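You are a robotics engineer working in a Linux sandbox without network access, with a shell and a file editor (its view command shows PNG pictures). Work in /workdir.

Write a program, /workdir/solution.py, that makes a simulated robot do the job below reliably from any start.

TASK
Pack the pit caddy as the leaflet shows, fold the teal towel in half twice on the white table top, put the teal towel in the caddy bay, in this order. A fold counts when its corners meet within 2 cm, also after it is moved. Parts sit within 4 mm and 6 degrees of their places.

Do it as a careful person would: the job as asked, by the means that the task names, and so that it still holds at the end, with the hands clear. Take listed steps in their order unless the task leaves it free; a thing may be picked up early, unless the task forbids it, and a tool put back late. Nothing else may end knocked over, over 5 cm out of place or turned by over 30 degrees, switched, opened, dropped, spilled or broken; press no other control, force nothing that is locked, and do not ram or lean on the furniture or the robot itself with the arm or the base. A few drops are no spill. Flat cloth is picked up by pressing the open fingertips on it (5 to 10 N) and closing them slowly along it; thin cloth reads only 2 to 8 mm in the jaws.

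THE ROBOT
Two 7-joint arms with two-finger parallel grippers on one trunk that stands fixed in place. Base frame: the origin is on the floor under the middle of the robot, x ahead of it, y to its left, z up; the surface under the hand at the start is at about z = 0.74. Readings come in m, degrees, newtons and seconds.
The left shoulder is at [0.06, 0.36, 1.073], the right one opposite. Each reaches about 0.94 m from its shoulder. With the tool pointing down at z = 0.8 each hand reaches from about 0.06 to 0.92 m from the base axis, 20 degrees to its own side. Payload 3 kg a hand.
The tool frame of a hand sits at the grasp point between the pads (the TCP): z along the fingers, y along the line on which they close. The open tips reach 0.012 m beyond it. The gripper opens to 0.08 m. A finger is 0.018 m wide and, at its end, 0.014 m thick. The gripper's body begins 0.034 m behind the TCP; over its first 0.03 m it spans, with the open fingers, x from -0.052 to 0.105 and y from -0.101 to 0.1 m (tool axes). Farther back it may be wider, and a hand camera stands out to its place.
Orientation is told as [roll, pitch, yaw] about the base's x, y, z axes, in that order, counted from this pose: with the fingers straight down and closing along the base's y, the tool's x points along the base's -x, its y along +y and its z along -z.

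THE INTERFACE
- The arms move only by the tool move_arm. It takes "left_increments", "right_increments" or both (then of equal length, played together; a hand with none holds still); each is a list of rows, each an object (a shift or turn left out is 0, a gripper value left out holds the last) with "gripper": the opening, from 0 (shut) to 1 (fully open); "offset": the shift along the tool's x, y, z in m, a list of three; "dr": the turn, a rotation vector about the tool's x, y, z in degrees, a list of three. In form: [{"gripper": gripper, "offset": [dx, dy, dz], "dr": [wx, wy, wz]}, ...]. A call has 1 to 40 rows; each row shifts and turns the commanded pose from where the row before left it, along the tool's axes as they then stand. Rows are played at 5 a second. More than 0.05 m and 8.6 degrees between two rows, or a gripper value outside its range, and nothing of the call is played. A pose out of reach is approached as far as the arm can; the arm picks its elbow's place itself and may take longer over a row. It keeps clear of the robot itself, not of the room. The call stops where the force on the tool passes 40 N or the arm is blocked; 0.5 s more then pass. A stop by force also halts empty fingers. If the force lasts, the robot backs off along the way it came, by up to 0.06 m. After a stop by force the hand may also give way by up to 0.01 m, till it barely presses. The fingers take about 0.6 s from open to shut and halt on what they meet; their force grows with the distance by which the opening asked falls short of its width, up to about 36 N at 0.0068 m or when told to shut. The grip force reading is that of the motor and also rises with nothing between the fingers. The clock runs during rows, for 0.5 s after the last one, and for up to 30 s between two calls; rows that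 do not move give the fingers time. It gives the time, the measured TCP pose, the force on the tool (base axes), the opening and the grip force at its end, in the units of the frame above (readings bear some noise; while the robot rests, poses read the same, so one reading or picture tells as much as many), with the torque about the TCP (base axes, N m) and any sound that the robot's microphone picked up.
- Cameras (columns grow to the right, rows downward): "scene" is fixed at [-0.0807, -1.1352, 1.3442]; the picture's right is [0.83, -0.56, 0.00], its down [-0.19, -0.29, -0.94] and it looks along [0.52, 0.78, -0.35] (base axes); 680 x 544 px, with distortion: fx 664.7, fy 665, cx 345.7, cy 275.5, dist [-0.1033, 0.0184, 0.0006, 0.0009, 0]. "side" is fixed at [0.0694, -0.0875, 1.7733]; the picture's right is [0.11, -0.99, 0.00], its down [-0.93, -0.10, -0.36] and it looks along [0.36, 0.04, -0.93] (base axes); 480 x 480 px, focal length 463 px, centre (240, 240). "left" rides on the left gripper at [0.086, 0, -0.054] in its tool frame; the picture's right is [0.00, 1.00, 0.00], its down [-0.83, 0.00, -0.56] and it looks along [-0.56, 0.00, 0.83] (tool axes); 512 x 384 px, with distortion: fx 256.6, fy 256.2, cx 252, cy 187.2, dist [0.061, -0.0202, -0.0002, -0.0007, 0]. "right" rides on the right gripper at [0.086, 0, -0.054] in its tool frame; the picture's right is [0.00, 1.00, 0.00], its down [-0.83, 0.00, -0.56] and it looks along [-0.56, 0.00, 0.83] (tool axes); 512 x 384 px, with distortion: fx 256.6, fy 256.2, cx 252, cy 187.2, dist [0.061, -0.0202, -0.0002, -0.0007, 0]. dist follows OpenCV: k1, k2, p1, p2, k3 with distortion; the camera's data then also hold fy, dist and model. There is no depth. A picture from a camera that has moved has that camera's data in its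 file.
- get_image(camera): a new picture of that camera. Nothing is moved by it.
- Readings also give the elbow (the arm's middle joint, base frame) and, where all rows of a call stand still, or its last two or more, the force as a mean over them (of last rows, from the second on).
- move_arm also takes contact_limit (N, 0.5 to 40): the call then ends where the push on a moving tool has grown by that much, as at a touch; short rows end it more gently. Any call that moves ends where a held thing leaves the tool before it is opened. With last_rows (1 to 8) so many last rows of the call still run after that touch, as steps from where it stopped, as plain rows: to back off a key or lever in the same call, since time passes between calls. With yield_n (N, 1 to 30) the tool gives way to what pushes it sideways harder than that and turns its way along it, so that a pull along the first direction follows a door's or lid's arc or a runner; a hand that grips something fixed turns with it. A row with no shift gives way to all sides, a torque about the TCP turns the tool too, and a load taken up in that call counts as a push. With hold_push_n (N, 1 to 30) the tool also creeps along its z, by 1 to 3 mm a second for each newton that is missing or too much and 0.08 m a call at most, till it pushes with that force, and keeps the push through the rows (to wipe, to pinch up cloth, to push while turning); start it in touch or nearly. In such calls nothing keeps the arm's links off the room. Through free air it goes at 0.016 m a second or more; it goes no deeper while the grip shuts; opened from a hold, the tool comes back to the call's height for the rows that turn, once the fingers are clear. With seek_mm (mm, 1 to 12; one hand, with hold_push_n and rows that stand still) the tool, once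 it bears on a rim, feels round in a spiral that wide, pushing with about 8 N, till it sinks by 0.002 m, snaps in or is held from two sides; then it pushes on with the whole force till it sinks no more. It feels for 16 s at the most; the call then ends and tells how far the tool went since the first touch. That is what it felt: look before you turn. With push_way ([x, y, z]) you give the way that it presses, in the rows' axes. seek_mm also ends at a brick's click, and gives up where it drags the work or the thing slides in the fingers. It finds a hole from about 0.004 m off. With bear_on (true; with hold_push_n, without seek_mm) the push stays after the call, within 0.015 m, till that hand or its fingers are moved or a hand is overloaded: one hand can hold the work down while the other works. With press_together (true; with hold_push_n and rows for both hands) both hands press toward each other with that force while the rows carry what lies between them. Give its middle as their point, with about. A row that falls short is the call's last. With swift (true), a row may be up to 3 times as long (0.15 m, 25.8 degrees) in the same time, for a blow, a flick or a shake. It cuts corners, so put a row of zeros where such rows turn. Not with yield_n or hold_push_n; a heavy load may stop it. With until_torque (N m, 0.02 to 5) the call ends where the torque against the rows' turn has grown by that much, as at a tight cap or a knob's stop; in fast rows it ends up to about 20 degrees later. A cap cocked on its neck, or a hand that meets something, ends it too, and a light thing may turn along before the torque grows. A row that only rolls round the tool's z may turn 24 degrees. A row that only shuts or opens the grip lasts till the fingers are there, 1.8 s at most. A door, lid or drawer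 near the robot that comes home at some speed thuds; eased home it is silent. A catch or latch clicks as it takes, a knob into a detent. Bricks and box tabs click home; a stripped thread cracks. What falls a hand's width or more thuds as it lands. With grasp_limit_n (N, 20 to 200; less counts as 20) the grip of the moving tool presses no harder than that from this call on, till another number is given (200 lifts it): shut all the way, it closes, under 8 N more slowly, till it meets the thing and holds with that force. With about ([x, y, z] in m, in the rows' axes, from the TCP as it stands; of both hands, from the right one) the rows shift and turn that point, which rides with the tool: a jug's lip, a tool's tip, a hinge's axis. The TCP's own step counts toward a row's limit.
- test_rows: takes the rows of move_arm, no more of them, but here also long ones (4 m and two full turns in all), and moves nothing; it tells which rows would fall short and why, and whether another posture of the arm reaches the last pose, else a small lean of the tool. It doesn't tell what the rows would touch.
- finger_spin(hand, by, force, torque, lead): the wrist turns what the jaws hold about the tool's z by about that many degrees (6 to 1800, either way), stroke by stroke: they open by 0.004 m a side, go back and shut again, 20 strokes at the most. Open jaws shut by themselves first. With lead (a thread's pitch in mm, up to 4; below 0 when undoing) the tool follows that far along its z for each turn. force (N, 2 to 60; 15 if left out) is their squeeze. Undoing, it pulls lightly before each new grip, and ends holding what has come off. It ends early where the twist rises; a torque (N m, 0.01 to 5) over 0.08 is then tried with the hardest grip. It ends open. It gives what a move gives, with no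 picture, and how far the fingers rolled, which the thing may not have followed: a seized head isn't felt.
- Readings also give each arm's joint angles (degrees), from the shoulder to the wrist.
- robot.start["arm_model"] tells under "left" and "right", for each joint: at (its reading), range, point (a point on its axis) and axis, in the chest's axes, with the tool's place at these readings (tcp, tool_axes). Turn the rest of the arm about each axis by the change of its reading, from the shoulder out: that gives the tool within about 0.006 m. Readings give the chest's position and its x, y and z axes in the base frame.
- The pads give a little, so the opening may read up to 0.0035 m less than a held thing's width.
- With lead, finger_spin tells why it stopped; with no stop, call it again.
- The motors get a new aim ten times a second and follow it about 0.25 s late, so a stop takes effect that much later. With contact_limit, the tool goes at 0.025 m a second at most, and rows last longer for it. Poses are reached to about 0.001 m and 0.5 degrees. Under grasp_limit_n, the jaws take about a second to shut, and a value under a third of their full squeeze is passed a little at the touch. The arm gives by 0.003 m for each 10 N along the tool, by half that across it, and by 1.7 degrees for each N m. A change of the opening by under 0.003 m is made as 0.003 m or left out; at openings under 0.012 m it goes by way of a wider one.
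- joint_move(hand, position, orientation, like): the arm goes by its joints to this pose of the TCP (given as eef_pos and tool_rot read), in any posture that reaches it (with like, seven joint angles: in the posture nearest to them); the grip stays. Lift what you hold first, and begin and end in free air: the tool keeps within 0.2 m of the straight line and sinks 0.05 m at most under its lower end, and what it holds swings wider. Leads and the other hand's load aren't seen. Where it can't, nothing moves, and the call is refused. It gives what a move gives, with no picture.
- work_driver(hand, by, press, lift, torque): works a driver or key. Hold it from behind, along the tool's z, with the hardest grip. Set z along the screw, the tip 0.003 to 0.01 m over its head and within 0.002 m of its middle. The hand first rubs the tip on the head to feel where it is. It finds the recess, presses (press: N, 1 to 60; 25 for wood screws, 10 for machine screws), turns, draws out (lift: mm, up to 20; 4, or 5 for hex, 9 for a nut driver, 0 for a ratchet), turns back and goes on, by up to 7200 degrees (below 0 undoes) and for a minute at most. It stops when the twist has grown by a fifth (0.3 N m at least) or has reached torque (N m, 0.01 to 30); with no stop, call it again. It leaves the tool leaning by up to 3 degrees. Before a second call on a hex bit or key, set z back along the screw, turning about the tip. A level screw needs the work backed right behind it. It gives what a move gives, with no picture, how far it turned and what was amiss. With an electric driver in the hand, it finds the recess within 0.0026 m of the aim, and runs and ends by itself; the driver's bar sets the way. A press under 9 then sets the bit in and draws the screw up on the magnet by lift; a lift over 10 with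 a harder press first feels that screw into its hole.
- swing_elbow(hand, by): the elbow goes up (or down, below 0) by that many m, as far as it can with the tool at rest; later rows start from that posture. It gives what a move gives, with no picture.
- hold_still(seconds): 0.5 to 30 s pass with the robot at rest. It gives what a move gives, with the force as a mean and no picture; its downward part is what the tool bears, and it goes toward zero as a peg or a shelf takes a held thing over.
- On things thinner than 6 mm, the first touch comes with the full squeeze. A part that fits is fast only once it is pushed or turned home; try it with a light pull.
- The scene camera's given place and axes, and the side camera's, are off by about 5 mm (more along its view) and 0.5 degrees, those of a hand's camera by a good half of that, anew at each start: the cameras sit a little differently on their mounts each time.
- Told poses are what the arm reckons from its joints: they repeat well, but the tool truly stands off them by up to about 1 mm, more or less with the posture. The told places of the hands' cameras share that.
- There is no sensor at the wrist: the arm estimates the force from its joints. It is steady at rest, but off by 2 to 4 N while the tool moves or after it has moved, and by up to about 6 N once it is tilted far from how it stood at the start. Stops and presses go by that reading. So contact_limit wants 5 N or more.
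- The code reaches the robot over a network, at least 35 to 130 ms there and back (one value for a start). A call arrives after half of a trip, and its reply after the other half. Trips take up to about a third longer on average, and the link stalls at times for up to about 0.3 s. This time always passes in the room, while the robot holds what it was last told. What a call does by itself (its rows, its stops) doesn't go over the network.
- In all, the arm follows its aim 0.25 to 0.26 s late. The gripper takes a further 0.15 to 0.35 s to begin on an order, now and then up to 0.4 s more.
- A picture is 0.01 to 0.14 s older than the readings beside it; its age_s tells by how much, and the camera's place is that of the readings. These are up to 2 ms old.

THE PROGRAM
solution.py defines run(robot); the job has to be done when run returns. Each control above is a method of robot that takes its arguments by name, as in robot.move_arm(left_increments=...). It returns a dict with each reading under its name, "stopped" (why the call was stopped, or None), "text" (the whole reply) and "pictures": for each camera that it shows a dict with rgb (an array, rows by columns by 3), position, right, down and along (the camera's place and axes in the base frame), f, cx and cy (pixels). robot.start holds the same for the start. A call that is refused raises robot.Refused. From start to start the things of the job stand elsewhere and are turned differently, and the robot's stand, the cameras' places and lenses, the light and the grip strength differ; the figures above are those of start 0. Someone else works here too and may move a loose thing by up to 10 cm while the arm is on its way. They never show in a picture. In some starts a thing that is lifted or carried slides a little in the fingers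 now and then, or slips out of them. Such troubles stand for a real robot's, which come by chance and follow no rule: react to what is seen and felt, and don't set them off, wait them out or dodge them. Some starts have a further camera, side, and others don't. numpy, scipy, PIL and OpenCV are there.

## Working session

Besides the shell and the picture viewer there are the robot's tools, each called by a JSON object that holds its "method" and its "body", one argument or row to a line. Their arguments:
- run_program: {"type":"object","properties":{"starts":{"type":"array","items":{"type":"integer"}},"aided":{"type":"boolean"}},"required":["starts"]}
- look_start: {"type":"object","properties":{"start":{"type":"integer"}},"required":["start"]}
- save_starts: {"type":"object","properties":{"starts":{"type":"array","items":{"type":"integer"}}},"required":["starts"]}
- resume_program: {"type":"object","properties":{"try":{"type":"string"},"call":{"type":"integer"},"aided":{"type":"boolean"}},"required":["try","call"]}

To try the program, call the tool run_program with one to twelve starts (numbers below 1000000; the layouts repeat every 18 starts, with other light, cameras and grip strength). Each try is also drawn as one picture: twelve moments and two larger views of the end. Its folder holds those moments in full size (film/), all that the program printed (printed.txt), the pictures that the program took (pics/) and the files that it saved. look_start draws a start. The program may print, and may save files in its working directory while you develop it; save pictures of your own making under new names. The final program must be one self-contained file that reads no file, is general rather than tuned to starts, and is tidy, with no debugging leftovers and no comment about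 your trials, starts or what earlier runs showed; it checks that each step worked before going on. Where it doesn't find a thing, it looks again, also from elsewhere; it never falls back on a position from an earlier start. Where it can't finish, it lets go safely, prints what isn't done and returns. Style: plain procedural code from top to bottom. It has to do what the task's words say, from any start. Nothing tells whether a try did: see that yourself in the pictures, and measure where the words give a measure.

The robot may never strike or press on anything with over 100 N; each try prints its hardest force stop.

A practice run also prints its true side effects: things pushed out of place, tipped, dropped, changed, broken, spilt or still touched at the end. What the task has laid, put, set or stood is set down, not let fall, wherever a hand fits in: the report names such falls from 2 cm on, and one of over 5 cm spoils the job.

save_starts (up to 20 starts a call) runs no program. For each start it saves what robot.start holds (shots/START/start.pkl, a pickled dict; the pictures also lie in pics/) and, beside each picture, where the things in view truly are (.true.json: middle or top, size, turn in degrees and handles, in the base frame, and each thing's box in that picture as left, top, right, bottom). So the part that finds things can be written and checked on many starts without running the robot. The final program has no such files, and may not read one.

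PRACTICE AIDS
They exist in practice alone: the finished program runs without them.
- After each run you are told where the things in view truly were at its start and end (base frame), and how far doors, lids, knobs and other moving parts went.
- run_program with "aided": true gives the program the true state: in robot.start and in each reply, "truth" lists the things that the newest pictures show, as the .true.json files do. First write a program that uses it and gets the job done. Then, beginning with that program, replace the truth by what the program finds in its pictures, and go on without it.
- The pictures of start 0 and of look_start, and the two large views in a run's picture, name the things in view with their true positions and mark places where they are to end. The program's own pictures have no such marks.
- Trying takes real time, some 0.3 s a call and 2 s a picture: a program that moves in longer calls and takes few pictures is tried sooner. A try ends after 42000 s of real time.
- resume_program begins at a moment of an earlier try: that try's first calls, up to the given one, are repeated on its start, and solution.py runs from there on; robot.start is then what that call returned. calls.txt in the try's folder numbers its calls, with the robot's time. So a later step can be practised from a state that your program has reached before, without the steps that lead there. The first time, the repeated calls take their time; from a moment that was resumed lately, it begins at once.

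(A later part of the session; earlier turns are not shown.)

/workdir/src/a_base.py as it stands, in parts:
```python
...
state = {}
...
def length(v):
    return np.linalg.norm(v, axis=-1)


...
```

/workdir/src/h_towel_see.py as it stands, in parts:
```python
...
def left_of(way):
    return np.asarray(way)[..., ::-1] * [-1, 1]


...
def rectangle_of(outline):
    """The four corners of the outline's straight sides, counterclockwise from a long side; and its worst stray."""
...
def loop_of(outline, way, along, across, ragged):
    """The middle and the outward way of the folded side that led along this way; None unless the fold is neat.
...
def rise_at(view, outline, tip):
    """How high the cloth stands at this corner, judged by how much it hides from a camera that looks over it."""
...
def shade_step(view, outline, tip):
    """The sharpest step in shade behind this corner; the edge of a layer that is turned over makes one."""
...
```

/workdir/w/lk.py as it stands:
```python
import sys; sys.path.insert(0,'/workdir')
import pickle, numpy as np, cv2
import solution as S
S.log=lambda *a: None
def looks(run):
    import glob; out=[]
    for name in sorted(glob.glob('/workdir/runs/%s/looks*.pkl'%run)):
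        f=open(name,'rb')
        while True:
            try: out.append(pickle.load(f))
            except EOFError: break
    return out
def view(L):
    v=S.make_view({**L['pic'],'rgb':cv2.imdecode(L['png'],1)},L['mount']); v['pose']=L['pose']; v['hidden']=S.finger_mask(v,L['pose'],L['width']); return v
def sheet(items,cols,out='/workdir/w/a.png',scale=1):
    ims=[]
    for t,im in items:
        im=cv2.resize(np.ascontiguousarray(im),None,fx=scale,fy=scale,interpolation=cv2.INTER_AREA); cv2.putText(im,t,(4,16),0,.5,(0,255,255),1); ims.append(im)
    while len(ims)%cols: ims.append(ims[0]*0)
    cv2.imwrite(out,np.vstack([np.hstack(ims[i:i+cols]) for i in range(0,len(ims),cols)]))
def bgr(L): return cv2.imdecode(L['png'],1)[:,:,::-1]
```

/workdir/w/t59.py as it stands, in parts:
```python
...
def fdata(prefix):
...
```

{"method": "run_program", "body": {
  "starts": [70,80,81,82,83,84,85,86],
  "aided": true
}}

```text
start 70: the program ran to its end; ended at 4557 s after 2470 calls; force stops 0; side effects: none; picture: runs/103_start70/film.png
truly, at the start (base frame, m): white dish wheel middle [0.381, 0.164, 0.752], turned 51.0 degrees; white dish wheel middle [0.468, 0.181, 0.752], turned -97.0 degrees; white dish wheel middle [0.568, 0.176, 0.752], turned -163.0 degrees; white dish wheel middle [0.666, 0.168, 0.752], turned 26.0 degrees; red oil bottle middle [0.467, -0.008, 0.784], turned -176.0 degrees; yellow oil bottle middle [0.66, 0.095, 0.784], turned 17.0 degrees; green oil bottle middle [0.604, 0.009, 0.784], turned -75.0 degrees; purple oil bottle middle [0.413, -0.032, 0.784], turned -103.0 degrees; short race pack middle [0.44, 0.075, 0.788], turned 119.0 degrees; short race pack middle [0.525, 0.058, 0.788], turned 79.0 degrees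; teal towel middle [0.783, -0.042, 0.767], its own corners [[0.753, 0.011, 0.741], [0.677, -0.084, 0.747], [0.868, -0.072, 0.741], [0.831, 0.07, 0.745]], 19% lying open; white table top top [0.65, -0.05, 0.74], turned -90.0 degrees; caddy bay top [0.458, 0.38, 0.744], turned -90.0 degrees; pit caddy middle [0.51, 0.38, 0.799], turned -90.0 degrees; leaflet middle [0.834, 0.378, 0.873], turned -89.0 degrees; yellow club t-shirt middle [0.525, -0.408, 0.776], its own corners (two of the hem, then the upper outer ends) [[0.446, -0.408, 0.742], [0.517, -0.397, 0.742], [0.572, -0.5, 0.741], [0.47, -0.325, 0.741]], the middle of its top edge [0.606, -0.42, 0.745], 19% lying open
truly, at the end (base frame, m): white dish wheel middle [0.604, 0.469, 0.756], turned 118.0 degrees; white dish wheel middle [0.604, 0.469, 0.806], turned 113.0 degrees; white dish wheel middle [0.604, 0.468, 0.831], turned -171.0 degrees; white dish wheel middle [0.604, 0.468, 0.781], turned 176.0 degrees; red oil bottle middle [0.578, 0.408, 0.788], turned -116.0 degrees; yellow oil bottle middle [0.631, 0.409, 0.788], turned -47.0 degrees; green oil bottle middle [0.578, 0.279, 0.788], turned -46.0 degrees; purple oil bottle middle [0.63, 0.278, 0.788], turned -133.0 degrees; short race pack middle [0.604, 0.365, 0.792], turned 90.0 degrees; short race pack middle [0.604, 0.322, 0.792], turned 90.0 degrees; teal towel middle [0.608, -0.092, 0.753], its own corners [[0.515, -0.105, 0.741], [0.55, -0.149, 0.741], [0.671, 0.049, 0.741], [0.655, 0.08, 0.741]], 40% lying open; white table top top [0.65, -0.05, 0.74], turned -90.0 degrees; caddy bay top [0.458, 0.38, 0.744], turned -90.0 degrees; yellow club t-shirt middle [0.525, -0.408, 0.776], its own corners (two of the hem, then the upper outer ends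) [[0.446, -0.408, 0.742], [0.517, -0.397, 0.742], [0.572, -0.5, 0.741], [0.47, -0.325, 0.741]], the middle of its top edge [0.606, -0.42, 0.745], 19% lying open; pit caddy middle [0.51, 0.38, 0.799], turned -90.0 degrees; folded yellow club t-shirt middle [0.505, -0.685, 0.771], turned -89.0 degrees
Not done: the towel could not be folded neatly and put in the bay
calls 2470 looks 274 filled 10

start 80: the program ran to its end; ended at 1663 s after 978 calls; force stops 0; side effects: none; picture: runs/103_start80/film.png
truly, at the start (base frame, m): white dish wheel middle [0.461, 0.114, 0.752], turned 160.0 degrees; white dish wheel middle [0.39, 0.24, 0.752], turned -103.0 degrees; white dish wheel middle [0.491, 0.24, 0.752], turned -93.0 degrees; white dish wheel middle [0.574, 0.243, 0.752], turned -80.0 degrees; red oil bottle middle [0.275, 0.071, 0.784], turned 70.0 degrees; yellow oil bottle middle [0.546, 0.173, 0.784], turned 116.0 degrees; green oil bottle middle [0.47, 0.038, 0.784], turned -141.0 degrees; purple oil bottle middle [0.388, 0.044, 0.784], turned -88.0 degrees; short race pack middle [0.538, 0.063, 0.788], turned 98.0 degrees; short race pack middle [0.593, 0.123, 0.788], turned -83.0 degrees; teal towel middle [0.65, -0.032, 0.761], its own corners [[0.611, 0.019, 0.749], [0.575, -0.091, 0.741], [0.779, -0.059, 0.741], [0.736, 0.092, 0.741]], 27% lying open; white table top top [0.55, 0.0, 0.74], turned -90.0 degrees; caddy bay top [0.358, 0.43, 0.744], turned -90.0 degrees; pit caddy middle [0.41, 0.43, 0.799], turned -90.0 degrees; leaflet middle [0.754, 0.418, 0.873], turned -91.0 degrees; yellow club t-shirt middle [0.425, -0.358, 0.776], its own corners (two of the hem, then the upper outer ends) [[0.346, -0.358, 0.742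], [0.417, -0.347, 0.742], [0.472, -0.45, 0.741], [0.37, -0.275, 0.741]], the middle of its top edge [0.506, -0.37, 0.745], 19% lying open
truly, at the end (base frame, m): white dish wheel middle [0.502, 0.519, 0.806], turned -119.0 degrees; white dish wheel middle [0.503, 0.52, 0.756], turned -101.0 degrees; white dish wheel middle [0.502, 0.52, 0.781], turned -134.0 degrees; white dish wheel middle [0.502, 0.519, 0.831], turned -154.0 degrees; red oil bottle middle [0.477, 0.459, 0.788], turned 130.0 degrees; yellow oil bottle middle [0.528, 0.46, 0.788], turned 87.0 degrees; green oil bottle middle [0.478, 0.329, 0.788], turned -111.0 degrees; purple oil bottle middle [0.53, 0.33, 0.788], turned -118.0 degrees; short race pack middle [0.504, 0.373, 0.792], turned 90.0 degrees; short race pack middle [0.503, 0.415, 0.792], turned -90.0 degrees; teal towel middle [0.359, 0.433, 0.748], its own corners [[0.419, 0.338, 0.746], [0.421, 0.34, 0.748], [0.425, 0.344, 0.746], [0.414, 0.338, 0.748]], 25% lying open; white table top top [0.55, 0.0, 0.74], turned -90.0 degrees; caddy bay top [0.357, 0.431, 0.744], turned -90.0 degrees; folded yellow club t-shirt middle [0.405, -0.635, 0.771], turned -89.0 degrees; pit caddy middle [0.409, 0.431, 0.799], turned -90.0 degrees; yellow club t-shirt middle [0.425, -0.358, 0.776], its own corners (two of the hem, then the upper outer ends) [[0.346, -0.358, 0.742], [0.417, -0.347, 0.742], [0.472, -0.45, 0.741], [0.37, -0.275, 0.741]], the middle of its top edge [0.506, -0.37, 0.745], 19% lying open
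rounds 15 gap 0.012688577540449506
calls 978 looks 178 filled 10

start 81: the program ran to its end; ended at 928 s after 591 calls; force stops 1, the hardest at 40 N; side effects: none; picture: runs/103_start81/film.png
truly, at the start (base frame, m): white dish wheel middle [0.271, 0.147, 0.752], turned -86.0 degrees; white dish wheel middle [0.394, 0.13, 0.752], turned -109.0 degrees; white dish wheel middle [0.595, 0.062, 0.752], turned -1.0 degrees; white dish wheel middle [0.485, 0.068, 0.752], turned -14.0 degrees; red oil bottle middle [0.324, 0.05, 0.784], turned 107.0 degrees; yellow oil bottle middle [0.343, -0.082, 0.784], turned -135.0 degrees; green oil bottle middle [0.599, 0.227, 0.784], turned -31.0 degrees; purple oil bottle middle [0.398, 0.052, 0.784], turned -70.0 degrees; short race pack middle [0.519, -0.044, 0.788], turned -52.0 degrees; short race pack middle [0.424, -0.026, 0.788], turned -128.0 degrees; teal towel middle [0.687, -0.143, 0.761], its own corners [[0.659, -0.113, 0.741], [0.605, -0.196, 0.743], [0.79, -0.18, 0.741], [0.752, -0.027, 0.754]], 25% lying open; white table top top [0.55, -0.1, 0.74], turned -90.0 degrees; caddy bay top [0.358, 0.33, 0.744], turned -90.0 degrees; pit caddy middle [0.41, 0.33, 0.799], turned -90.0 degrees; leaflet middle [0.736, 0.327, 0.873], turned -90.0 degrees; yellow club t-shirt middle [0.425, -0.458, 0.776], its own corners (two of the hem, then the upper outer ends) [[0.346, -0.458, 0.742], [0.417, -0.447, 0.742], [0.472, -0.55, 0.741], [0.37, -0.375, 0.741]], the middle of its top edge [0.506, -0.47, 0.745], 19% lying open
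truly, at the end (base frame, m): white dish wheel middle [0.502, 0.422, 0.831], turned -5.0 degrees; white dish wheel middle [0.502, 0.421, 0.806], turned 111.0 degrees; white dish wheel middle [0.502, 0.421, 0.781], turned -155.0 degrees; white dish wheel middle [0.502, 0.422, 0.756], turned -145.0 degrees; red oil bottle middle [0.476, 0.361, 0.788], turned 35.0 degrees; yellow oil bottle middle [0.529, 0.362, 0.788], turned 166.0 degrees; green oil bottle middle [0.478, 0.231, 0.788], turned -2.0 degrees; purple oil bottle middle [0.53, 0.231, 0.788], turned -99.0 degrees; short race pack middle [0.504, 0.275, 0.792], turned -90.0 degrees; short race pack middle [0.503, 0.317, 0.792], turned -90.0 degrees; teal towel middle [0.36, 0.333, 0.748], its own corners [[0.419, 0.238, 0.746], [0.421, 0.242, 0.745], [0.423, 0.242, 0.748], [0.425, 0.241, 0.745]], 27% lying open; white table top top [0.55, -0.1, 0.74], turned -90.0 degrees; caddy bay top [0.357, 0.332, 0.744], turned -90.0 degrees; yellow club t-shirt middle [0.425, -0.458, 0.776], its own corners (two of the hem, then the upper outer ends) [[0.346, -0.458, 0.742], [0.417, -0.447, 0.742], [0.472, -0.55, 0.741], [0.37, -0.375, 0.741]], the middle of its top edge [0.506, -0.47, 0.745], 19% lying open; pit caddy middle [0.409, 0.332, 0.799], turned -90.0 degrees; folded yellow club t-shirt middle [0.405, -0.735, 0.771], turned -89.0 degrees
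rounds 6 gap 0.006782329983125274
calls 591 looks 118 filled 10

start 82: the program ran to its end; ended at 4877 s after 2538 calls; force stops 1, the hardest at 40 N; side effects: none; picture: runs/103_start82/film.png
truly, at the start (base frame, m): white dish wheel middle [0.326, 0.119, 0.752], turned -103.0 degrees; white dish wheel middle [0.442, -0.139, 0.752], turned 2.0 degrees; white dish wheel middle [0.556, -0.058, 0.752], turned -5.0 degrees; white dish wheel middle [0.638, 0.138, 0.752], turned -66.0 degrees; red oil bottle middle [0.482, -0.015, 0.784], turned 64.0 degrees; yellow oil bottle middle [0.456, 0.07, 0.784], turned 68.0 degrees; green oil bottle middle [0.485, 0.152, 0.784], turned -163.0 degrees; purple oil bottle middle [0.597, 0.039, 0.784], turned -42.0 degrees; short race pack middle [0.547, 0.119, 0.788], turned 170.0 degrees; short race pack middle [0.672, 0.048, 0.788], turned -74.0 degrees; teal towel middle [0.718, -0.098, 0.758], its own corners [[0.684, -0.073, 0.745], [0.609, -0.164, 0.741], [0.84, -0.164, 0.741], [0.76, -0.012, 0.743]], 29% lying open; white table top top [0.6, -0.1, 0.74], turned -90.0 degrees; caddy bay top [0.408, 0.33, 0.744], turned -90.0 degrees; pit caddy middle [0.46, 0.33, 0.799], turned -90.0 degrees; leaflet middle [0.794, 0.349, 0.873], turned -90.0 degrees; yellow club t-shirt middle [0.475, -0.458, 0.776], its own corners (two of the hem, then the upper outer ends) [[0.396, -0.457, 0.742], [0.468, -0.447, 0.742], [0.522, -0.55, 0.741], [0.42, -0.375, 0.741]], the middle of its top edge [0.556, -0.47, 0.745], 19% lying open
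truly, at the end (base frame, m): white dish wheel middle [0.553, 0.419, 0.756], turned -92.0 degrees; white dish wheel middle [0.553, 0.418, 0.806], turned 147.0 degrees; white dish wheel middle [0.553, 0.419, 0.781], turned 35.0 degrees; white dish wheel middle [0.553, 0.419, 0.831], turned 64.0 degrees; red oil bottle middle [0.526, 0.359, 0.788], turned -5.0 degrees; yellow oil bottle middle [0.579, 0.359, 0.788], turned 9.0 degrees; green oil bottle middle [0.528, 0.229, 0.788], turned -134.0 degrees; purple oil bottle middle [0.58, 0.229, 0.788], turned -71.0 degrees; short race pack middle [0.553, 0.315, 0.792], turned 90.0 degrees; short race pack middle [0.553, 0.273, 0.792], turned -90.0 degrees; teal towel middle [0.571, -0.074, 0.744], its own corners [[0.673, -0.293, 0.746], [0.791, -0.057, 0.759], [0.471, 0.134, 0.748], [0.364, -0.086, 0.742]], 91% lying open; white table top top [0.6, -0.1, 0.74], turned -90.0 degrees; caddy bay top [0.407, 0.33, 0.744], turned -90.0 degrees; yellow club t-shirt middle [0.475, -0.458, 0.776], its own corners (two of the hem, then the upper outer ends) [[0.396, -0.457, 0.742], [0.468, -0.447, 0.742], [0.522, -0.55, 0.741], [0.42, -0.375, 0.741]], the middle of its top edge [0.556, -0.47, 0.745], 19% lying open; pit caddy middle [0.459, 0.33, 0.799], turned -90.0 degrees; folded yellow club t-shirt middle [0.455, -0.735, 0.771], turned -89.0 degrees
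Not done: the towel could not be folded neatly and put in the bay
calls 2538 looks 264 filled 10

start 83: the program ran to its end; ended at 1464 s after 1114 calls; force stops 0; side effects: none; picture: runs/103_start83/film.png
truly, at the start (base frame, m): white dish wheel middle [0.384, 0.012, 0.752], turned 94.0 degrees; white dish wheel middle [0.437, 0.091, 0.752], turned -93.0 degrees; white dish wheel middle [0.514, 0.101, 0.752], turned -94.0 degrees; white dish wheel middle [0.604, 0.095, 0.752], turned -81.0 degrees; red oil bottle middle [0.31, 0.01, 0.784], turned -149.0 degrees; yellow oil bottle middle [0.504, -0.112, 0.784], turned 153.0 degrees; green oil bottle middle [0.474, 0.025, 0.784], turned -156.0 degrees; purple oil bottle middle [0.457, -0.034, 0.784], turned 149.0 degrees; short race pack middle [0.428, -0.099, 0.788], turned 48.0 degrees; short race pack middle [0.661, 0.0, 0.788], turned 100.0 degrees; teal towel middle [0.662, -0.182, 0.76], its own corners [[0.639, -0.18, 0.743], [0.604, -0.267, 0.741], [0.761, -0.153, 0.741], [0.641, -0.077, 0.741]], 23% lying open; white table top top [0.6, -0.15, 0.74], turned -90.0 degrees; caddy bay top [0.408, 0.28, 0.744], turned -90.0 degrees; pit caddy middle [0.46, 0.28, 0.799], turned -90.0 degrees; leaflet middle [0.794, 0.246, 0.873], turned -89.0 degrees; yellow club t-shirt middle [0.475, -0.508, 0.776], its own corners (two of the hem, then the upper outer ends) [[0.396, -0.507, 0.742], [0.468, -0.497, 0.742], [0.522, -0.6, 0.741], [0.42, -0.425, 0.741]], the middle of its top edge [0.556, -0.52, 0.745], 19% lying open
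truly, at the end (base frame, m): white dish wheel middle [0.384, 0.012, 0.752], turned 94.0 degrees; white dish wheel middle [0.437, -0.251, 0.752], turned -26.0 degrees; white dish wheel middle [0.558, 0.368, 0.756], turned 116.0 degrees; white dish wheel middle [0.604, 0.095, 0.752], turned -81.0 degrees; red oil bottle middle [0.31, 0.01, 0.784], turned -149.0 degrees; yellow oil bottle middle [0.504, -0.112, 0.784], turned 153.0 degrees; green oil bottle middle [0.474, 0.025, 0.784], turned -156.0 degrees; purple oil bottle middle [0.457, -0.034, 0.784], turned 149.0 degrees; short race pack middle [0.428, -0.099, 0.788], turned 48.0 degrees; short race pack middle [0.661, 0.0, 0.788], turned 100.0 degrees; teal towel middle [0.662, -0.182, 0.76], its own corners [[0.639, -0.18, 0.743], [0.604, -0.267, 0.741], [0.761, -0.153, 0.741], [0.641, -0.077, 0.741]], 23% lying open; white table top top [0.6, -0.15, 0.74], turned -90.0 degrees; caddy bay top [0.411, 0.282, 0.744], turned -91.0 degrees; yellow club t-shirt middle [0.475, -0.508, 0.776], its own corners (two of the hem, then the upper outer ends) [[0.396, -0.507, 0.742], [0.468, -0.497, 0.742], [0.522, -0.6, 0.741], [0.42, -0.425, 0.741]], the middle of its top edge [0.556, -0.52, 0.745], 19% lying open; pit caddy middle [0.463, 0.281, 0.799], turned -91.0 degrees; folded yellow club t-shirt middle [0.455, -0.785, 0.771], turned -89.0 degrees
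Not done: a dark wheel could not be packed, so the rest of the caddy and the towel are left as they are
calls 1114 looks 277 filled 1

start 84: the program ran to its end; ended at 3095 s after 1696 calls; force stops 0; side effects: none; picture: runs/103_start84/film.png
truly, at the start (base frame, m): white dish wheel middle [0.276, 0.047, 0.752], turned 35.0 degrees; white dish wheel middle [0.362, -0.075, 0.752], turned 121.0 degrees; white dish wheel middle [0.446, 0.041, 0.752], turned -4.0 degrees; white dish wheel middle [0.55, 0.048, 0.752], turned -94.0 degrees; red oil bottle middle [0.302, -0.156, 0.784], turned 13.0 degrees; yellow oil bottle middle [0.452, -0.126, 0.784], turned 164.0 degrees; green oil bottle middle [0.625, 0.068, 0.784], turned -124.0 degrees; purple oil bottle middle [0.571, -0.077, 0.784], turned 77.0 degrees; short race pack middle [0.372, 0.017, 0.788], turned -133.0 degrees; short race pack middle [0.546, -0.022, 0.788], turned -104.0 degrees; teal towel middle [0.707, -0.195, 0.759], its own corners [[0.666, -0.142, 0.741], [0.6, -0.239, 0.741], [0.827, -0.268, 0.741], [0.763, -0.109, 0.741]], 26% lying open; white table top top [0.55, -0.2, 0.74], turned -90.0 degrees; caddy bay top [0.358, 0.23, 0.744], turned -90.0 degrees; leaflet middle [0.767, 0.206, 0.873], turned -90.0 degrees; pit caddy middle [0.41, 0.23, 0.799], turned -90.0 degrees
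truly, at the end (base frame, m): white dish wheel middle [0.501, 0.319, 0.756], turned 65.0 degrees; white dish wheel middle [0.501, 0.319, 0.806], turned -99.0 degrees; white dish wheel middle [0.501, 0.319, 0.781], turned -56.0 degrees; white dish wheel middle [0.501, 0.319, 0.831], turned 94.0 degrees; red oil bottle middle [0.475, 0.259, 0.788], turned -42.0 degrees; yellow oil bottle middle [0.528, 0.259, 0.788], turned 104.0 degrees; green oil bottle middle [0.477, 0.129, 0.788], turned -95.0 degrees; purple oil bottle middle [0.528, 0.13, 0.788], turned 49.0 degrees; short race pack middle [0.502, 0.174, 0.792], turned -90.0 degrees; short race pack middle [0.502, 0.215, 0.792], turned -90.0 degrees; teal towel middle [0.357, 0.23, 0.747], its own corners [[0.424, 0.133, 0.751], [0.422, 0.136, 0.745], [0.413, 0.133, 0.745], [0.415, 0.138, 0.745]], 27% lying open; white table top top [0.55, -0.2, 0.74], turned -90.0 degrees; caddy bay top [0.356, 0.23, 0.744], turned -90.0 degrees; yellow club t-shirt middle [0.425, -0.558, 0.776], its own corners (two of the hem, then the upper outer ends) [[0.346, -0.558, 0.742], [0.417, -0.547, 0.742], [0.472, -0.65, 0.741], [0.37, -0.475, 0.741]], the middle of its top edge [0.506, -0.57, 0.745], 19% lying open; pit caddy middle [0.408, 0.23, 0.799], turned -90.0 degrees; folded yellow club t-shirt middle [0.405, -0.835, 0.771], turned -89.0 degrees
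rounds 31 gap 0.01252996408614168
calls 1696 looks 221 filled 10

start 85: the program ran to its end; ended at 3977 s after 2163 calls; force stops 1, the hardest at 40 N; side effects: none; picture: runs/103_start85/film.png
truly, at the start (base frame, m): white dish wheel middle [0.347, 0.102, 0.752], turned 83.0 degrees; white dish wheel middle [0.499, -0.07, 0.752], turned -137.0 degrees; white dish wheel middle [0.452, 0.082, 0.752], turned -88.0 degrees; white dish wheel middle [0.701, 0.001, 0.752], turned -88.0 degrees; red oil bottle middle [0.273, 0.106, 0.784], turned -170.0 degrees; yellow oil bottle middle [0.319, -0.052, 0.784], turned -67.0 degrees; green oil bottle middle [0.444, 0.013, 0.784], turned 94.0 degrees; purple oil bottle middle [0.574, -0.142, 0.784], turned 41.0 degrees; short race pack middle [0.381, 0.034, 0.788], turned 73.0 degrees; short race pack middle [0.581, 0.016, 0.788], turned -76.0 degrees; teal towel middle [0.726, -0.171, 0.758], its own corners [[0.7, -0.144, 0.741], [0.669, -0.226, 0.741], [0.841, -0.203, 0.741], [0.796, -0.043, 0.741]], 25% lying open; white table top top [0.6, -0.15, 0.74], turned -90.0 degrees; caddy bay top [0.408, 0.28, 0.744], turned -90.0 degrees; pit caddy middle [0.46, 0.28, 0.799], turned -90.0 degrees; leaflet middle [0.786, 0.27, 0.873], turned -94.0 degrees; yellow club t-shirt middle [0.475, -0.508, 0.776], its own corners (two of the hem, then the upper outer ends) [[0.396, -0.507, 0.742], [0.468, -0.497, 0.742], [0.522, -0.6, 0.741], [0.42, -0.425, 0.741]], the middle of its top edge [0.556, -0.52, 0.745], 19% lying open
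truly, at the end (base frame, m): white dish wheel middle [0.553, 0.369, 0.806], turned -17.0 degrees; white dish wheel middle [0.553, 0.37, 0.756], turned -87.0 degrees; white dish wheel middle [0.552, 0.37, 0.781], turned 114.0 degrees; white dish wheel middle [0.553, 0.369, 0.831], turned -38.0 degrees; red oil bottle middle [0.527, 0.309, 0.788], turned 122.0 degrees; yellow oil bottle middle [0.579, 0.31, 0.788], turned -126.0 degrees; green oil bottle middle [0.527, 0.179, 0.788], turned 124.0 degrees; purple oil bottle middle [0.579, 0.18, 0.788], turned 10.0 degrees; short race pack middle [0.553, 0.265, 0.792], turned 91.0 degrees; short race pack middle [0.553, 0.224, 0.792], turned -90.0 degrees; teal towel middle [0.403, 0.281, 0.748], its own corners [[0.345, 0.185, 0.756], [0.352, 0.192, 0.756], [0.334, 0.188, 0.751], [0.333, 0.193, 0.747]], 27% lying open; white table top top [0.6, -0.15, 0.74], turned -90.0 degrees; caddy bay top [0.407, 0.28, 0.744], turned -90.0 degrees; yellow club t-shirt middle [0.475, -0.508, 0.776], its own corners (two of the hem, then the upper outer ends) [[0.396, -0.507, 0.742], [0.468, -0.497, 0.742], [0.522, -0.6, 0.741], [0.42, -0.425, 0.741]], the middle of its top edge [0.556, -0.52, 0.745], 19% lying open; pit caddy middle [0.459, 0.281, 0.799], turned -90.0 degrees; folded yellow club t-shirt middle [0.455, -0.785, 0.771], turned -89.0 degrees
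rounds 56 gap 0.021047565179849157
calls 2163 looks 258 filled 10

start 86: the program ran to its end; ended at 1060 s after 658 calls; force stops 0; side effects: none; picture: runs/103_start86/film.png
truly, at the start (base frame, m): white dish wheel middle [0.386, 0.231, 0.752], turned -120.0 degrees; white dish wheel middle [0.473, 0.234, 0.752], turned -90.0 degrees; white dish wheel middle [0.563, 0.197, 0.752], turned 106.0 degrees; white dish wheel middle [0.671, 0.218, 0.752], turned -56.0 degrees; red oil bottle middle [0.379, 0.073, 0.784], turned 82.0 degrees; yellow oil bottle middle [0.438, 0.138, 0.784], turned -163.0 degrees; green oil bottle middle [0.46, 0.082, 0.784], turned 118.0 degrees; purple oil bottle middle [0.727, 0.096, 0.784], turned -166.0 degrees; short race pack middle [0.615, 0.082, 0.788], turned -80.0 degrees; short race pack middle [0.52, 0.119, 0.788], turned -37.0 degrees; teal towel middle [0.726, -0.033, 0.76], its own corners [[0.712, -0.007, 0.741], [0.659, -0.081, 0.741], [0.84, -0.086, 0.741], [0.816, 0.084, 0.742]], 26% lying open; white table top top [0.65, 0.0, 0.74], turned -90.0 degrees; caddy bay top [0.458, 0.43, 0.744], turned -90.0 degrees; pit caddy middle [0.51, 0.43, 0.799], turned -90.0 degrees; leaflet middle [0.849, 0.384, 0.873], turned -90.0 degrees
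truly, at the end (base frame, m): white dish wheel middle [0.603, 0.518, 0.831], turned -120.0 degrees; white dish wheel middle [0.603, 0.518, 0.781], turned -99.0 degrees; white dish wheel middle [0.603, 0.518, 0.756], turned -35.0 degrees; white dish wheel middle [0.603, 0.518, 0.806], turned -87.0 degrees; red oil bottle middle [0.577, 0.458, 0.788], turned 141.0 degrees; yellow oil bottle middle [0.629, 0.459, 0.788], turned 137.0 degrees; green oil bottle middle [0.578, 0.328, 0.788], turned 149.0 degrees; purple oil bottle middle [0.63, 0.329, 0.788], turned 163.0 degrees; short race pack middle [0.604, 0.372, 0.792], turned -90.0 degrees; short race pack middle [0.603, 0.414, 0.792], turned -90.0 degrees; teal towel middle [0.453, 0.431, 0.748], its own corners [[0.389, 0.337, 0.747], [0.385, 0.342, 0.745], [0.387, 0.338, 0.754], [0.388, 0.337, 0.753]], 26% lying open; white table top top [0.65, 0.0, 0.74], turned -90.0 degrees; caddy bay top [0.457, 0.43, 0.744], turned -90.0 degrees; folded yellow club t-shirt middle [0.505, -0.635, 0.771], turned -89.0 degrees; pit caddy middle [0.509, 0.43, 0.799], turned -90.0 degrees; yellow club t-shirt middle [0.525, -0.358, 0.776], its own corners (two of the hem, then the upper outer ends) [[0.446, -0.358, 0.742], [0.517, -0.347, 0.742], [0.572, -0.45, 0.741], [0.47, -0.275, 0.741]], the middle of its top edge [0.606, -0.37, 0.745], 19% lying open
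rounds 7 gap 0.0100498756211209
calls 658 looks 130 filled 10
```

```bash
cd /workdir; cd w; python3 seq.py 103; grep -v "likeness\|in_reach\|SWING\|refit_caddy\| move " ../runs/103_start83/log.txt | cut -c1-210 | sed -n 1,60p
```

```text
103_start70 one 13 31 32 29 21 22 h 35 h F(2,8)n 36 h F(5,7) Xr[3.9,5.1] T10 T12n | 15 38 h 32 h 33 h 35 h 34 h 35 h F(20,20)n 38 h 35 h F(39,39) 37 h F(10,14) 39 h 20 28 36 h 36 h 19 36 h 14 31 39 30 36 21 33 35 37 22 28 21 27 one 34 32 h f! 36 h 35 h F(38,19)n 36 21 32 h 36 h 36 h 37 h 34 h 32 h f! 36 h F(30,29)n 35 22 36 h 37 h 40 h 23 h F(12,17)n 37 one
103_start80 18 20 22 34 h 30 h f! 36 h f! 33 h F(34,43) 35 h F(5,8) 37 37 h 34 h F(6,12) Xr[3.1,4.3] T19 T19 B13 | DONE
103_start81 26 33 33 h 34 h F(5,2) Xl[3.9,5.0] T16 T9 B7 | DONE
103_start82 32 22 one 43 29 21 32 32 35 l h 36 h F(20,5)n 37 h F(24,4)n 38 36 29 31 34 34 h 36 h 36 h 34 h 36 h l 32 h 36 h 35 h 33 h 37 h 33 h 35 h F(49,9) Xr[3.3,79.9] giveup 36 35 36 40 43 40 41 42 42 15 20 28 31 l 27 41 39 19 38 30 32 24 16 32 h F(17,17)n 36 34 44 43 21 32 h f! l h f! 34 h 34 h F(29,40)n 32
103_start83 
103_start84 one 27 32 43 14 36 33 33 h 35 h F(10,34) Xl[3.3,4.4] T36 T35n | 17 22 32 33 h 36 h 38 h F(16,32) 37 35 36 37 33 h F(7,27)n 36 h F(10,28)n 35 39 h 36 h F(7,14) Xl[4.1,4.4] T39 T37 B13 | DONE
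103_start85 one 40 22 28 h F(6,7) Xl[2.9,3.6] giveup 19 one 34 35 h 35 h F(29,23)n 36 17 33 h 35 h 35 h F(32,35)n 45 23 22 25 one 37 32 h F(19,19)n 39 37 h 34 h 38 h F(22,9) Xr[4.3,45.1] giveup 37 38 34 one 34 37 h F(52,4) Xl[3.1,12.0] T188 | 16 38 26 21 41 45 45 19 32 36 h 35 h F(33,18)n l 37 h F(13,6) Xr[3.6,4.8] T22 T22 B21 | DONE
103_start86 one 37 19 20 35 h F(6,5) Xl[4.2,4.7] T15 T15 B10 | DONE
   2    1.8 find_mount -> [[-0.0014 -0.0009  0.0017  0.      0.     -0.169 ], 0.9] 
   4    1.8 find_mount -> [[ 0.0018  0.0003 -0.0043  0.      0.      0.2355], 0.98] 
   5    1.8 find_caddy -> [ 0.4615  0.2803 -0.0745] 
   7    6.0 find_leaflet -> [0.7011 0.2497 1.    ] 
   7    6.0 > fill_seat  seat(dark wheel 0.004)
  12   14.9  survey  -> None 2 [<dark wheel [516.1 100.8 740. ] z[0. 0.] y-0 s0.95>, <dark wheel [385.8  12.1 740. ] z[0. 0.] y-0 s0.95>, <dark wheel [605.7  95.  740. ] z[0. 0.] y-0 s0.92>, <dark wheel [438.  
  13   21.3  plan_transfer -> None 
  13   21.3  plan_transfer -> None 
  13   21.3  plan_transfer -> None 
  13   21.3  plan_transfer -> None 
  13   21.3  > shift  <dark wheel [516.1 100.8 740. ] z[0. 0.] y-0 s0.95> 0.02
  16   23.5   plan_transfer -> [[   0.5161    0.1008    0.761     0.        0.     -120.0285], <dark wheel [ 401.4 -270.9  740. ] z[0. 0.] y120 s0.95>, 0.154] 
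  16   23.5   > pick_up  left <dark wheel [516.1 100.8 740. ] z[0. 0.] y-0 s0.95> [   0.5161    0.1008    0.761     0.        0.     -120.0285] 0.154
  19   29.6    nothing_moved -> True 
  23   39.9    set_jaws  left 0 -> 0.0562 
  26   42.5   pick_up -> <dark wheel [ 0.7 -0.1 20.5] z[0.1 0.1] y60 s0.95> 
  26   42.5   > set_down  left <dark wheel [ 0.7 -0.1 20.5] z[0.1 0.1] y60 s0.95> <dark wheel [ 401.4 -270.9  740. ] z[0. 0.] y120 s0.95> 0.154
  29   47.4    check_grip view29l left <dark wheel [ 0.7 -0.1 20.5] z[0.1 0.1] y60 s0.95> -> <dark wheel [ 1.3 -0.7 20. ] z[0.1 0.1] y60 s0.95> 
  31   49.4    STOP stopped in row 1 (left hand): touch; the commanded pose now lies on the row's line, as far along as the tool got [] [l, [ 0.4025 -0.2702  0.7608], [-0.3  0.6  2.7], 0.0562]
  32   52.5    set_jaws  left 0.0632 -> 0.0632 
  34   55.0   set_down -> None 
  34   55.0  shift -> True 
  34   55.0 fill_seat -> None cpu5.7
  34   55.0 > fill_seat  seat(dark wheel 0.004)
  40   65.5  survey  -> None 2 [<dark wheel [438.   90.7 740. ] z[0. 0.] y-0 s0.92>, <dark wheel [605.5  95.4 740. ] z[0. 0.] y-0 s0.92>, <dark wheel [385.6  12.  740. ] z[0. 0.] y-0 s0.91>, <dark wheel [ 403.5
  41   71.6  plan_transfer -> None 
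  41   71.6  plan_transfer -> None 
  41   71.6  plan_transfer -> None 
  43   71.6  plan_transfer -> [[   0.4035   -0.2685    0.761     0.       38.     -180.04  ], <dark wheel [555.2 368.2 756. ] z[0. 0.] y90>, 0.154] 
  43   71.6  > pick_up  left <dark wheel [ 403.5 -268.5  740. ] z[0. 0.] y-0 s0.83> [   0.4035   -0.2685    0.761     0.       38.     -180.04  ] 0.154
  47   80.0   nothing_moved -> True 
  51   89.7   set_jaws  left 0 -> 0.0566 
  54   93.1  pick_up -> <dark wheel [-13.7  -0.1  16.7] z[35.4  0.3] y1 s0.83> 
  54   93.1  > insert  <dark wheel [-13.7  -0.1  16.7] z[35.4  0.3] y1 s0.83> seat(dark wheel 0.004) <dark wheel [555.2 368.2 756. ] z[0. 0.] y90> 0.154
  57   98.0   check_grip view57l left <dark wheel [-13.7  -0.1  16.7] z[35.4  0.3] y1 s0.83> -> <dark wheel [-13.2  -0.1  16.8] z[35.4  0.3] y1 s0.83> 
  59   99.0   check_grip view59l left <dark wheel [-13.2  -0.1  16.8] z[35.4  0.3] y1 s0.83> -> <dark wheel [-13.4  -0.1  16.6] z[35.4  0.3] y1 s0.83> 
  61  105.0  insert -> [True, <dark wheel [-13.4  -0.1  16.6] z[35.4  0.3] y1 s0.83>] 
  62  106.5  set_jaws  left 0.0636 -> 0.0636 
  65  109.1  sits_in -> True 
  65  109.1 fill_seat -> None cpu5.2
  65  109.1 > fill_seat  seat(dark wheel 0.029)
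  71  120.7  survey  -> None 2 [<dark wheel [437.9  91.  740. ] z[0. 0.] y-0 s0.94>, <dark wheel [605.7  95.3 740. ] z[0. 0.] y-0 s0.93>, <dark wheel [385.8  12.1 740. ] z[0. 0.] y-0 s0.91>, <blue pack [658.5  
  72  127.1  plan_transfer -> None 
  72  127.1  plan_transfer -> None 
  72  127.1  plan_transfer -> None 
  72  127.1  > shift  <dark wheel [437.9  91.  740. ] z[0. 0.] y-0 s0.94> 0.02
  75  128.7   plan_transfer -> [[  0.4379   0.091    0.761    0.       0.     -60.0244], <dark wheel [ 401.8 -270.8  740. ] z[0. 0.] y60 s0.94>, 0.154] 
  75  128.7   > pick_up  left <dark wheel [437.9  91.  740. ] z[0. 0.] y-0 s0.94> [  0.4379   0.091    0.761    0.       0.     -60.0244] 0.154
  77  132.5    nothing_moved -> True 
  81  142.0    set_jaws  left 0 -> 0.0573 
  84  144.6   pick_up -> <dark wheel [-0.4 -0.  20.9] z[0.  0.2] y120 s0.94> 
  84  144.6   > set_down  left <dark wheel [-0.4 -0.  20.9] z[0.  0.2] y120 s0.94> <dark wheel [ 401.8 -270.8  740. ] z[0. 0.] y60 s0.94> 0.154
  87  148.6    check_grip view87l left <dark wheel [-0.4 -0.  20.9] z[0.  0.2] y120 s0.94> -> <dark wheel [ 0.8 -0.5 20.2] z[0.  0.2] y120 s0.94> 
  89  150.6    STOP stopped in row 1 (left hand): touch; the commanded pose now lies on the row's line, as far along as the tool got [] [l, [ 0.4021 -0.2704  0.761 ], [ 0.7 -1.6  0.2], 0.0573]
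  90  153.7    set_jaws  left 0.0643 -> 0.0644 
  92  156.2   set_down -> None 
  92  156.2  shift -> True 
  92  156.2 fill_seat -> None cpu5.6
  92  156.2 > fill_seat  seat(dark wheel 0.029)
  98  166.6  survey  -> None 2 [<dark wheel [605.6  95.2 740. ] z[0. 0.] y-0 s0.91>, <dark wheel [385.4  12.1 740. ] z[0. 0.] y-0 s0.91>, <dark wheel [ 403.8 -269.1  740. ] z[0. 0.] y-0 s0.86>, <blue pack [658.
```

```bash
cd /workdir/w; grep -v "likeness\|in_reach\|SWING\|refit_caddy\| move \|plan_transfer -> None\|survey\|nothing_moved\|check_grip\|set_jaws\|touch" ../runs/103_start83/log.txt | awk '$1>=98 && $1<260' | cut -c1-230 | head -50; ls -la --time-style=full-iso ../runs/103_start8*/log.txt | cut -c30-
```

```text
 101  173.1  plan_transfer -> [[   0.4038   -0.2691    0.761     0.       38.     -180.0369], <dark wheel [555.7 368.1 769. ] z[0. 0.] y120>, 0.154] 
 101  173.1  > pick_up  left <dark wheel [ 403.8 -269.1  740. ] z[0. 0.] y-0 s0.86> [   0.4038   -0.2691    0.761     0.       38.     -180.0369] 0.154
 112  195.0  pick_up -> <dark wheel [-12.7  -0.   15.6] z[35.4 -0.1] y-0 s0.86> 
 112  195.0  > insert  <dark wheel [-12.7  -0.   15.6] z[35.4 -0.1] y-0 s0.86> seat(dark wheel 0.029) <dark wheel [555.7 368.1 769. ] z[0. 0.] y120> 0.154
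 155  233.2  insert -> [False, <dark wheel [-12.2  -0.1  16.1] z[35.4 -0.1] y-0 s0.86>] cpu1.3
 155  233.2  > set_down  left <dark wheel [-12.2  -0.1  16.1] z[35.4 -0.1] y-0 s0.86> <dark wheel [ 403.8 -269.1  740. ] z[0. 0.] y-0 s0.86> 0.154
 163  246.0  set_down -> None 
 163  246.0 fill_seat -> None cpu7.9
 163  246.0 > fill_seat  seat(dark wheel 0.029)
 173  263.2  plan_transfer -> [[   0.4053   -0.2676    0.761     0.       38.     -180.039 ], <dark wheel [556.1 368.  769. ] z[0. 0.] y120>, 0.154] 
 173  263.2  > pick_up  left <dark wheel [ 405.3 -267.6  740. ] z[0. 0.] y-0 s0.84> [   0.4053   -0.2676    0.761     0.       38.     -180.039 ] 0.154
 184  285.3  pick_up -> <dark wheel [-11.7  -0.1  16.4] z[35.1 -0.1] y-0 s0.84> 
 184  285.3  > insert  <dark wheel [-11.7  -0.1  16.4] z[35.1 -0.1] y-0 s0.84> seat(dark wheel 0.029) <dark wheel [556.1 368.  769. ] z[0. 0.] y120> 0.154
 227  323.2  insert -> [False, <dark wheel [-11.4  -0.1  15.6] z[35.1 -0.1] y-0 s0.84>] cpu1.3
 227  323.2  > set_down  left <dark wheel [-11.4  -0.1  15.6] z[35.1 -0.1] y-0 s0.84> <dark wheel [ 405.3 -267.6  740. ] z[0. 0.] y-0 s0.84> 0.154
 235  336.1  set_down -> None 
 235  336.1 fill_seat -> None cpu4.5
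 235  336.1 > fill_seat  seat(dark wheel 0.029)
 245  354.0  plan_transfer -> [[   0.408    -0.2654    0.761     0.       38.     -180.0318], <dark wheel [556.5 368.3 769. ] z[0. 0.] y120>, 0.154] 
 245  354.0  > pick_up  left <dark wheel [ 408.  -265.4  740. ] z[0. 0.] y-0 s0.84> [   0.408    -0.2654    0.761     0.       38.     -180.0318] 0.154
 256  375.8  pick_up -> <dark wheel [-12.7  -0.3  17.1] z[35.4  0.3] y-0 s0.84> 
 256  375.8  > insert  <dark wheel [-12.7  -0.3  17.1] z[35.4  0.3] y-0 s0.84> seat(dark wheel 0.029) <dark wheel [556.5 368.3 769. ] z[0. 0.] y120> 0.154
58 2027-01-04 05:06:16.851642222 +0000 ../runs/103_start80/log.txt
31 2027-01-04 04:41:12.232329502 +0000 ../runs/103_start81/log.txt
03 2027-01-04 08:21:59.532673428 +0000 ../runs/103_start82/log.txt
20 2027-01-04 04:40:39.087591510 +0000 ../runs/103_start83/log.txt
30 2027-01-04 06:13:47.270728645 +0000 ../runs/103_start84/log.txt
55 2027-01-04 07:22:07.287131885 +0000 ../runs/103_start85/log.txt
05 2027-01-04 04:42:34.146962462 +0000 ../runs/103_start86/log.txt
```

```bash
cd /workdir; cd w; cat > t67.py <<'E'
from t59 import *
import sys
ims=[]
for e in fdata(sys.argv[1]):
    S.state.update(e['after'][0]['state']); w=e['w_after']; ta=e['tc_after']; tb=e['tc_before']; o=e['o_after']; wb=e['w_before']
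    L=S.loop_of(o,w,*S.STRIP); cs,stray=S.rectangle_of(o); V=[view(x) for x in e['after']]; ahead=(tb[:,:2]-tb[:,:2].mean(0))@w; txt=''
    for k in np.argsort(cs@w)[:2]:
        ids=np.argsort(S.length(ta[:,:2]-cs[k]))[:2]; ids=ids[np.argsort(-ahead[ids])]; c=cs[k]; s=S.left_of(w)*np.sign(S.left_of(w)@(cs.mean(0)-c)); d=ta[ids,:2]-c
        q=(np.c_[tb[ids,2]-.74,d@w,d@s,ta[ids,2]-.74]*1000).round().astype(int); vs=sorted(V,key=lambda v:S.length(v['at'][:2]-c)); hb=(tb[ids[0],:2]-tb[ids[1],:2])@wb>0
        txt+=' | b%2d>%3d,%3d,%2d t%2d>%3d,%3d,%2d r%2d s%3d'%(*q.ravel(),1000*S.rise_at(vs[1],o,c),1000*max(S.shade_step(v,o,c) for v in V))
    print(e['run'][-2:],'%4d'%e['n'],'hb' if hb else 'ht','ok' if L else 'no',txt,'|',*(S.length(np.roll(cs,-1,0)-cs)*1000).round().astype(int),'%.0f'%(stray*1000))
E
python3 t67.py 103; grep -h "rise_at\|shade_step\|GAP\|STOWED" ../runs/103_start70/log.txt | awk '$1>640 && $1<800' | cut -c1-100; for s in 85 82; do grep -h "RIDGE\|give_up$\|> give_up\|pinch_loop" ../runs/103_start$s/log.txt | cut -c1-250; done
```

```text
70  651 ht ok  | b 4> 10,  0, 1 t36>  8, -1, 2 r 7 s 17 | b10>  6, -2, 1 t 2> 10,  4, 5 r 4 s 79 | 394 133 393 135 8
70  701 ht ok  | b 8>  9,  4, 1 t16>  8, -1, 2 r 8 s 27 | b 1> 10,  1, 2 t27> 13,  7, 4 r 4 s 66 | 398 131 393 135 10
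70  994 hb ok  | b30> 27,  9, 1 t 2>  9,  0, 1 r 8 s 88 | b 6> 27, -5, 8 t 4> 10,  2, 1 r 8 s 52 | 393 132 393 136 10
70 1078 hb no  | b 1> 46, -5, 6 t 1>  7, -3, 1 r 9 s 39 | b20> 42,  6, 1 t 1>  3, -1, 1 r 4 s 16 | 393 150 396 149 6
70 1128 ht no  | b 1> 19, -2, 8 t 1> 10,  7, 1 r 4 s 62 | b15>  6, 11, 1 t 1>  7,  1, 1 r10 s 36 | 396 131 392 130 11
70 1916 hb no  | b 1> 20,  8,10 t 2>  5, -4,12 r16 s 36 | b 1> 14, -6,16 t18> 23, 28,31 r 5 s260 | 386 131 398 134 12
70 2207 hb ok  | b 5> 36, -4, 5 t 1>  8,  1, 1 r14 s 35 | b 2>  8,  1, 1 t22> 17, 18,25 r 5 s198 | 386 129 399 146 9
70 2413 ht no  | b 1> 21, 17,24 t14> 33,  6,31 r13 s 79 | b 4>  7, -2, 8 t 1>  0,  8, 9 r11 s 25 | 390 133 390 134 15
80  724 hb no  | b 9> 44, -2, 1 t 2> 10, -2, 1 r 7 s 35 | b10> 48, 10, 1 t 1>  6,  2, 1 r11 s 31 | 393 154 390 147 7
80  779 ht no  | b16> 16,  9, 1 t 1> 14,  1, 1 r15 s 53 | b 9> 10, -4, 1 t 3>  8,  1, 1 r 3 s 36 | 393 137 391 135 12
80  903 ht ok  | b12> 20, 10, 1 t 1> 11,  1, 1 r14 s 45 | b12> 11, -2, 1 t 1>  7,  3, 1 r 3 s 36 | 393 136 395 134 9
81  514 ht ok  | b 8>  7,  1, 1 t 1>  7,  3, 3 r 6 s 40 | b 1>  4, -1, 1 t 2> -2, -2, 1 r 3 s 25 | 390 132 395 137 7
82  715 ht ok  | b 1>  8,  1, 4 t 4>  5,  3, 8 r 3 s 32 | b 1>  6, -3, 7 t 3>  5, 16,11 r 4 s246 | 395 138 393 131 7
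82  765 ht ok  | b 1>  7,  2, 6 t 6>  4,  2, 9 r 5 s 34 | b 1>  5, -2,11 t 5>  7, 22, 7 r 6 s207 | 392 137 396 130 5
82 1368 ht ok  | b25> 43, 35, 1 t26> 12,  1,22 r15 s 41 | b 1>  6, -1, 9 t 1>  3,  8, 8 r 4 s 61 | 395 134 393 136 8
82 2204 ht ok  | b 9> 13,  0, 1 t10> 10, -1,18 r 6 s 72 | b 1>  8, -5, 5 t 8>  7, 12,10 r 3 s170 | 392 128 388 134 10
82 2512 ht no  | b16> 14, 12, 1 t 1> 40,-18, 1 r 3 s170 | b 4>  4, -4, 3 t 1>  7, 23,15 r 5 s143 | 392 130 398 141 15
84  942 hb ok  | b10> 31, 20, 2 t10>  5,  0,15 r10 s 31 | b12>  9, -5, 1 t 1>  9,  5, 3 r 6 s 24 | 392 128 395 132 7
84 1233 hb no  | b 3> 32, 21, 8 t 4> 10, -2, 4 r12 s 46 | b 1>  9, -2, 7 t 1>  3, 12, 1 r 6 s 63 | 394 129 397 131 11
84 1419 ht ok  | b 5> 11, -3, 1 t22> 19, 15,20 r10 s 87 | b 1>  4,  1, 1 t 3>  1,  2, 8 r 6 s 38 | 393 131 397 133 9
84 1478 ht ok  | b 5>  8, -4, 1 t28> 16, 13,23 r10 s108 | b 5>  3,  3, 1 t 1>  2,  2,11 r 8 s 34 | 395 133 398 133 7
84 1600 ht ok  | b 1>  5,  2, 4 t 1>  8, 10,16 r12 s 31 | b16>  8,  2, 1 t 1>  2,  4, 5 r 3 s 38 | 396 134 397 133 6
85  560 ht ok  | b11>  8,  2, 1 t 5>  1, -2, 1 r 8 s 23 | b 1>  7,  0, 1 t 1>  2,  3, 1 r 3 s 19 | 394 130 396 133 4
85  789 ht ok  | b 1>  5, -1, 6 t 1> 33,  8, 3 r 4 s 89 | b14> 20, 18, 1 t 2> -1,  8, 4 r11 s 53 | 392 134 390 134 10
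85  963 ht no  | b 1>  6,  3,16 t 7> 41, 12,13 r 8 s112 | b 1>  7,  6, 9 t 1> 38, -6, 5 r10 s 73 | 392 146 396 150 9
85 1199 ht ok  | b 7>  6, 13, 1 t 1>  4,  2,17 r15 s 37 | b 7>  8, -5, 1 t 1>  4, 14, 4 r 6 s 82 | 398 126 398 133 7
85 1339 ht ok  | b 6>  9, -2, 1 t15> 12, 15,16 r 6 s 30 | b 1>  0, -1, 7 t10>  4,  2,15 r10 s 25 | 396 134 393 138 10
85 1580 hb ok  | b 2> 59,  0, 3 t 1>  7, -5, 1 r 7 s 34 | b 1>  5,  4, 7 t 4>  1,  2, 9 r11 s 38 | 391 134 390 129 9
85 1995 ht no  | b 1> 42, -4, 9 t17> 21, 23,14 r 5 s121 | b 3> 10, 13, 1 t 6>  3, -3, 5 r 9 s 23 | 401 127 400 150 26
85 2084 hb ok  | b 1> 16, 10, 7 t 1>  8, -1, 9 r15 s 30 | b 5>  0, -3, 3 t 4> -3,  3, 4 r 4 s 32 | 392 133 395 137 6
86  577 ht ok  | b 5> 10, -1, 3 t 1>  5,  0, 4 r 4 s 31 | b 6>  8, -5, 1 t 1>  2, -7, 2 r 3 s 23 | 389 135 386 131 6
 652 1044.2  rise_at -> 0.0075 
 652 1044.2  shade_step -> 0.01764 
 652 1044.2  shade_step -> 0.016 
 652 1044.2  rise_at -> 0.004 
 652 1044.2  shade_step -> 0.03179 
 652 1044.2  shade_step -> 0.07956 
 702 1133.2  rise_at -> 0.008 
 702 1133.2  shade_step -> 0.0209 
 702 1133.2  shade_step -> 0.02737 
 702 1133.2  rise_at -> 0.004 
 702 1133.2  shade_step -> 0.02927 
 702 1133.2  shade_step -> 0.06697 
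 732 1190.8 GAP table 10 [ 5. -1.  4. -3.  1.  4. -4. -3.  6.  3.  4.  9.]
 750 1225.9 GAP table 12 [ 2. -3.  5. -4.  0.  4. -4. -3.  7.  5.  5.  9.]
 756 1234.0   rise_at -> 0.011 
 756 1234.0   shade_step -> 0.07976 
 756 1234.0   shade_step -> 0.04042 
 756 1234.0 STOWED False 0.01221
 569  882.8   pinch_loop -> True 
 574  895.0  RIDGE left True {left:0.0029,right:0.0036} {left:[   0.5932   -0.0777    0.9607    0.2     -13.     -120.7   ],right:[  0.5346  -0.1791   0.9391  -0.2    -24.2     59.5   ]}
 589  895.0  > give_up 
1349 2413.2   pinch_loop -> True 
1350 2414.4  RIDGE right False {left:0.0451,right:0.0043} {left:[   0.5777   -0.0783    0.8768    0.4     -40.     -170.8   ],right:[  0.4121  -0.1083   0.7797   0.     -11.1      9.5   ]}
1350 2414.4  > give_up 
1596 2904.5   pinch_loop -> True 
1600 2915.8  RIDGE left True {left:0.0031,right:0.012} {left:[   0.618    -0.1201    0.9835    0.      -15.9    -119.8   ],right:[  0.5585  -0.2226   0.9756   0.1    -19.8     59.8   ]}
2094 3851.9   pinch_loop -> True 
2098 3861.9  RIDGE right True {left:0.0048,right:0.0036} {left:[   0.533    -0.0974    0.9761    0.1     -20.3    -172.1   ],right:[  0.4158  -0.1123   0.9831  -0.4    -15.9      7.9   ]}
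1390 2581.3   pinch_loop -> True 
1397 2595.2  RIDGE right False {left:0.0799,right:0.0033} {left:[   0.5419   -0.0708    0.7847   -0.2     -40.2    -160.    ],right:[ 0.4417 -0.1071  0.8473  0.1     3.1    19.7   ]}
1397 2595.2  > give_up 
```

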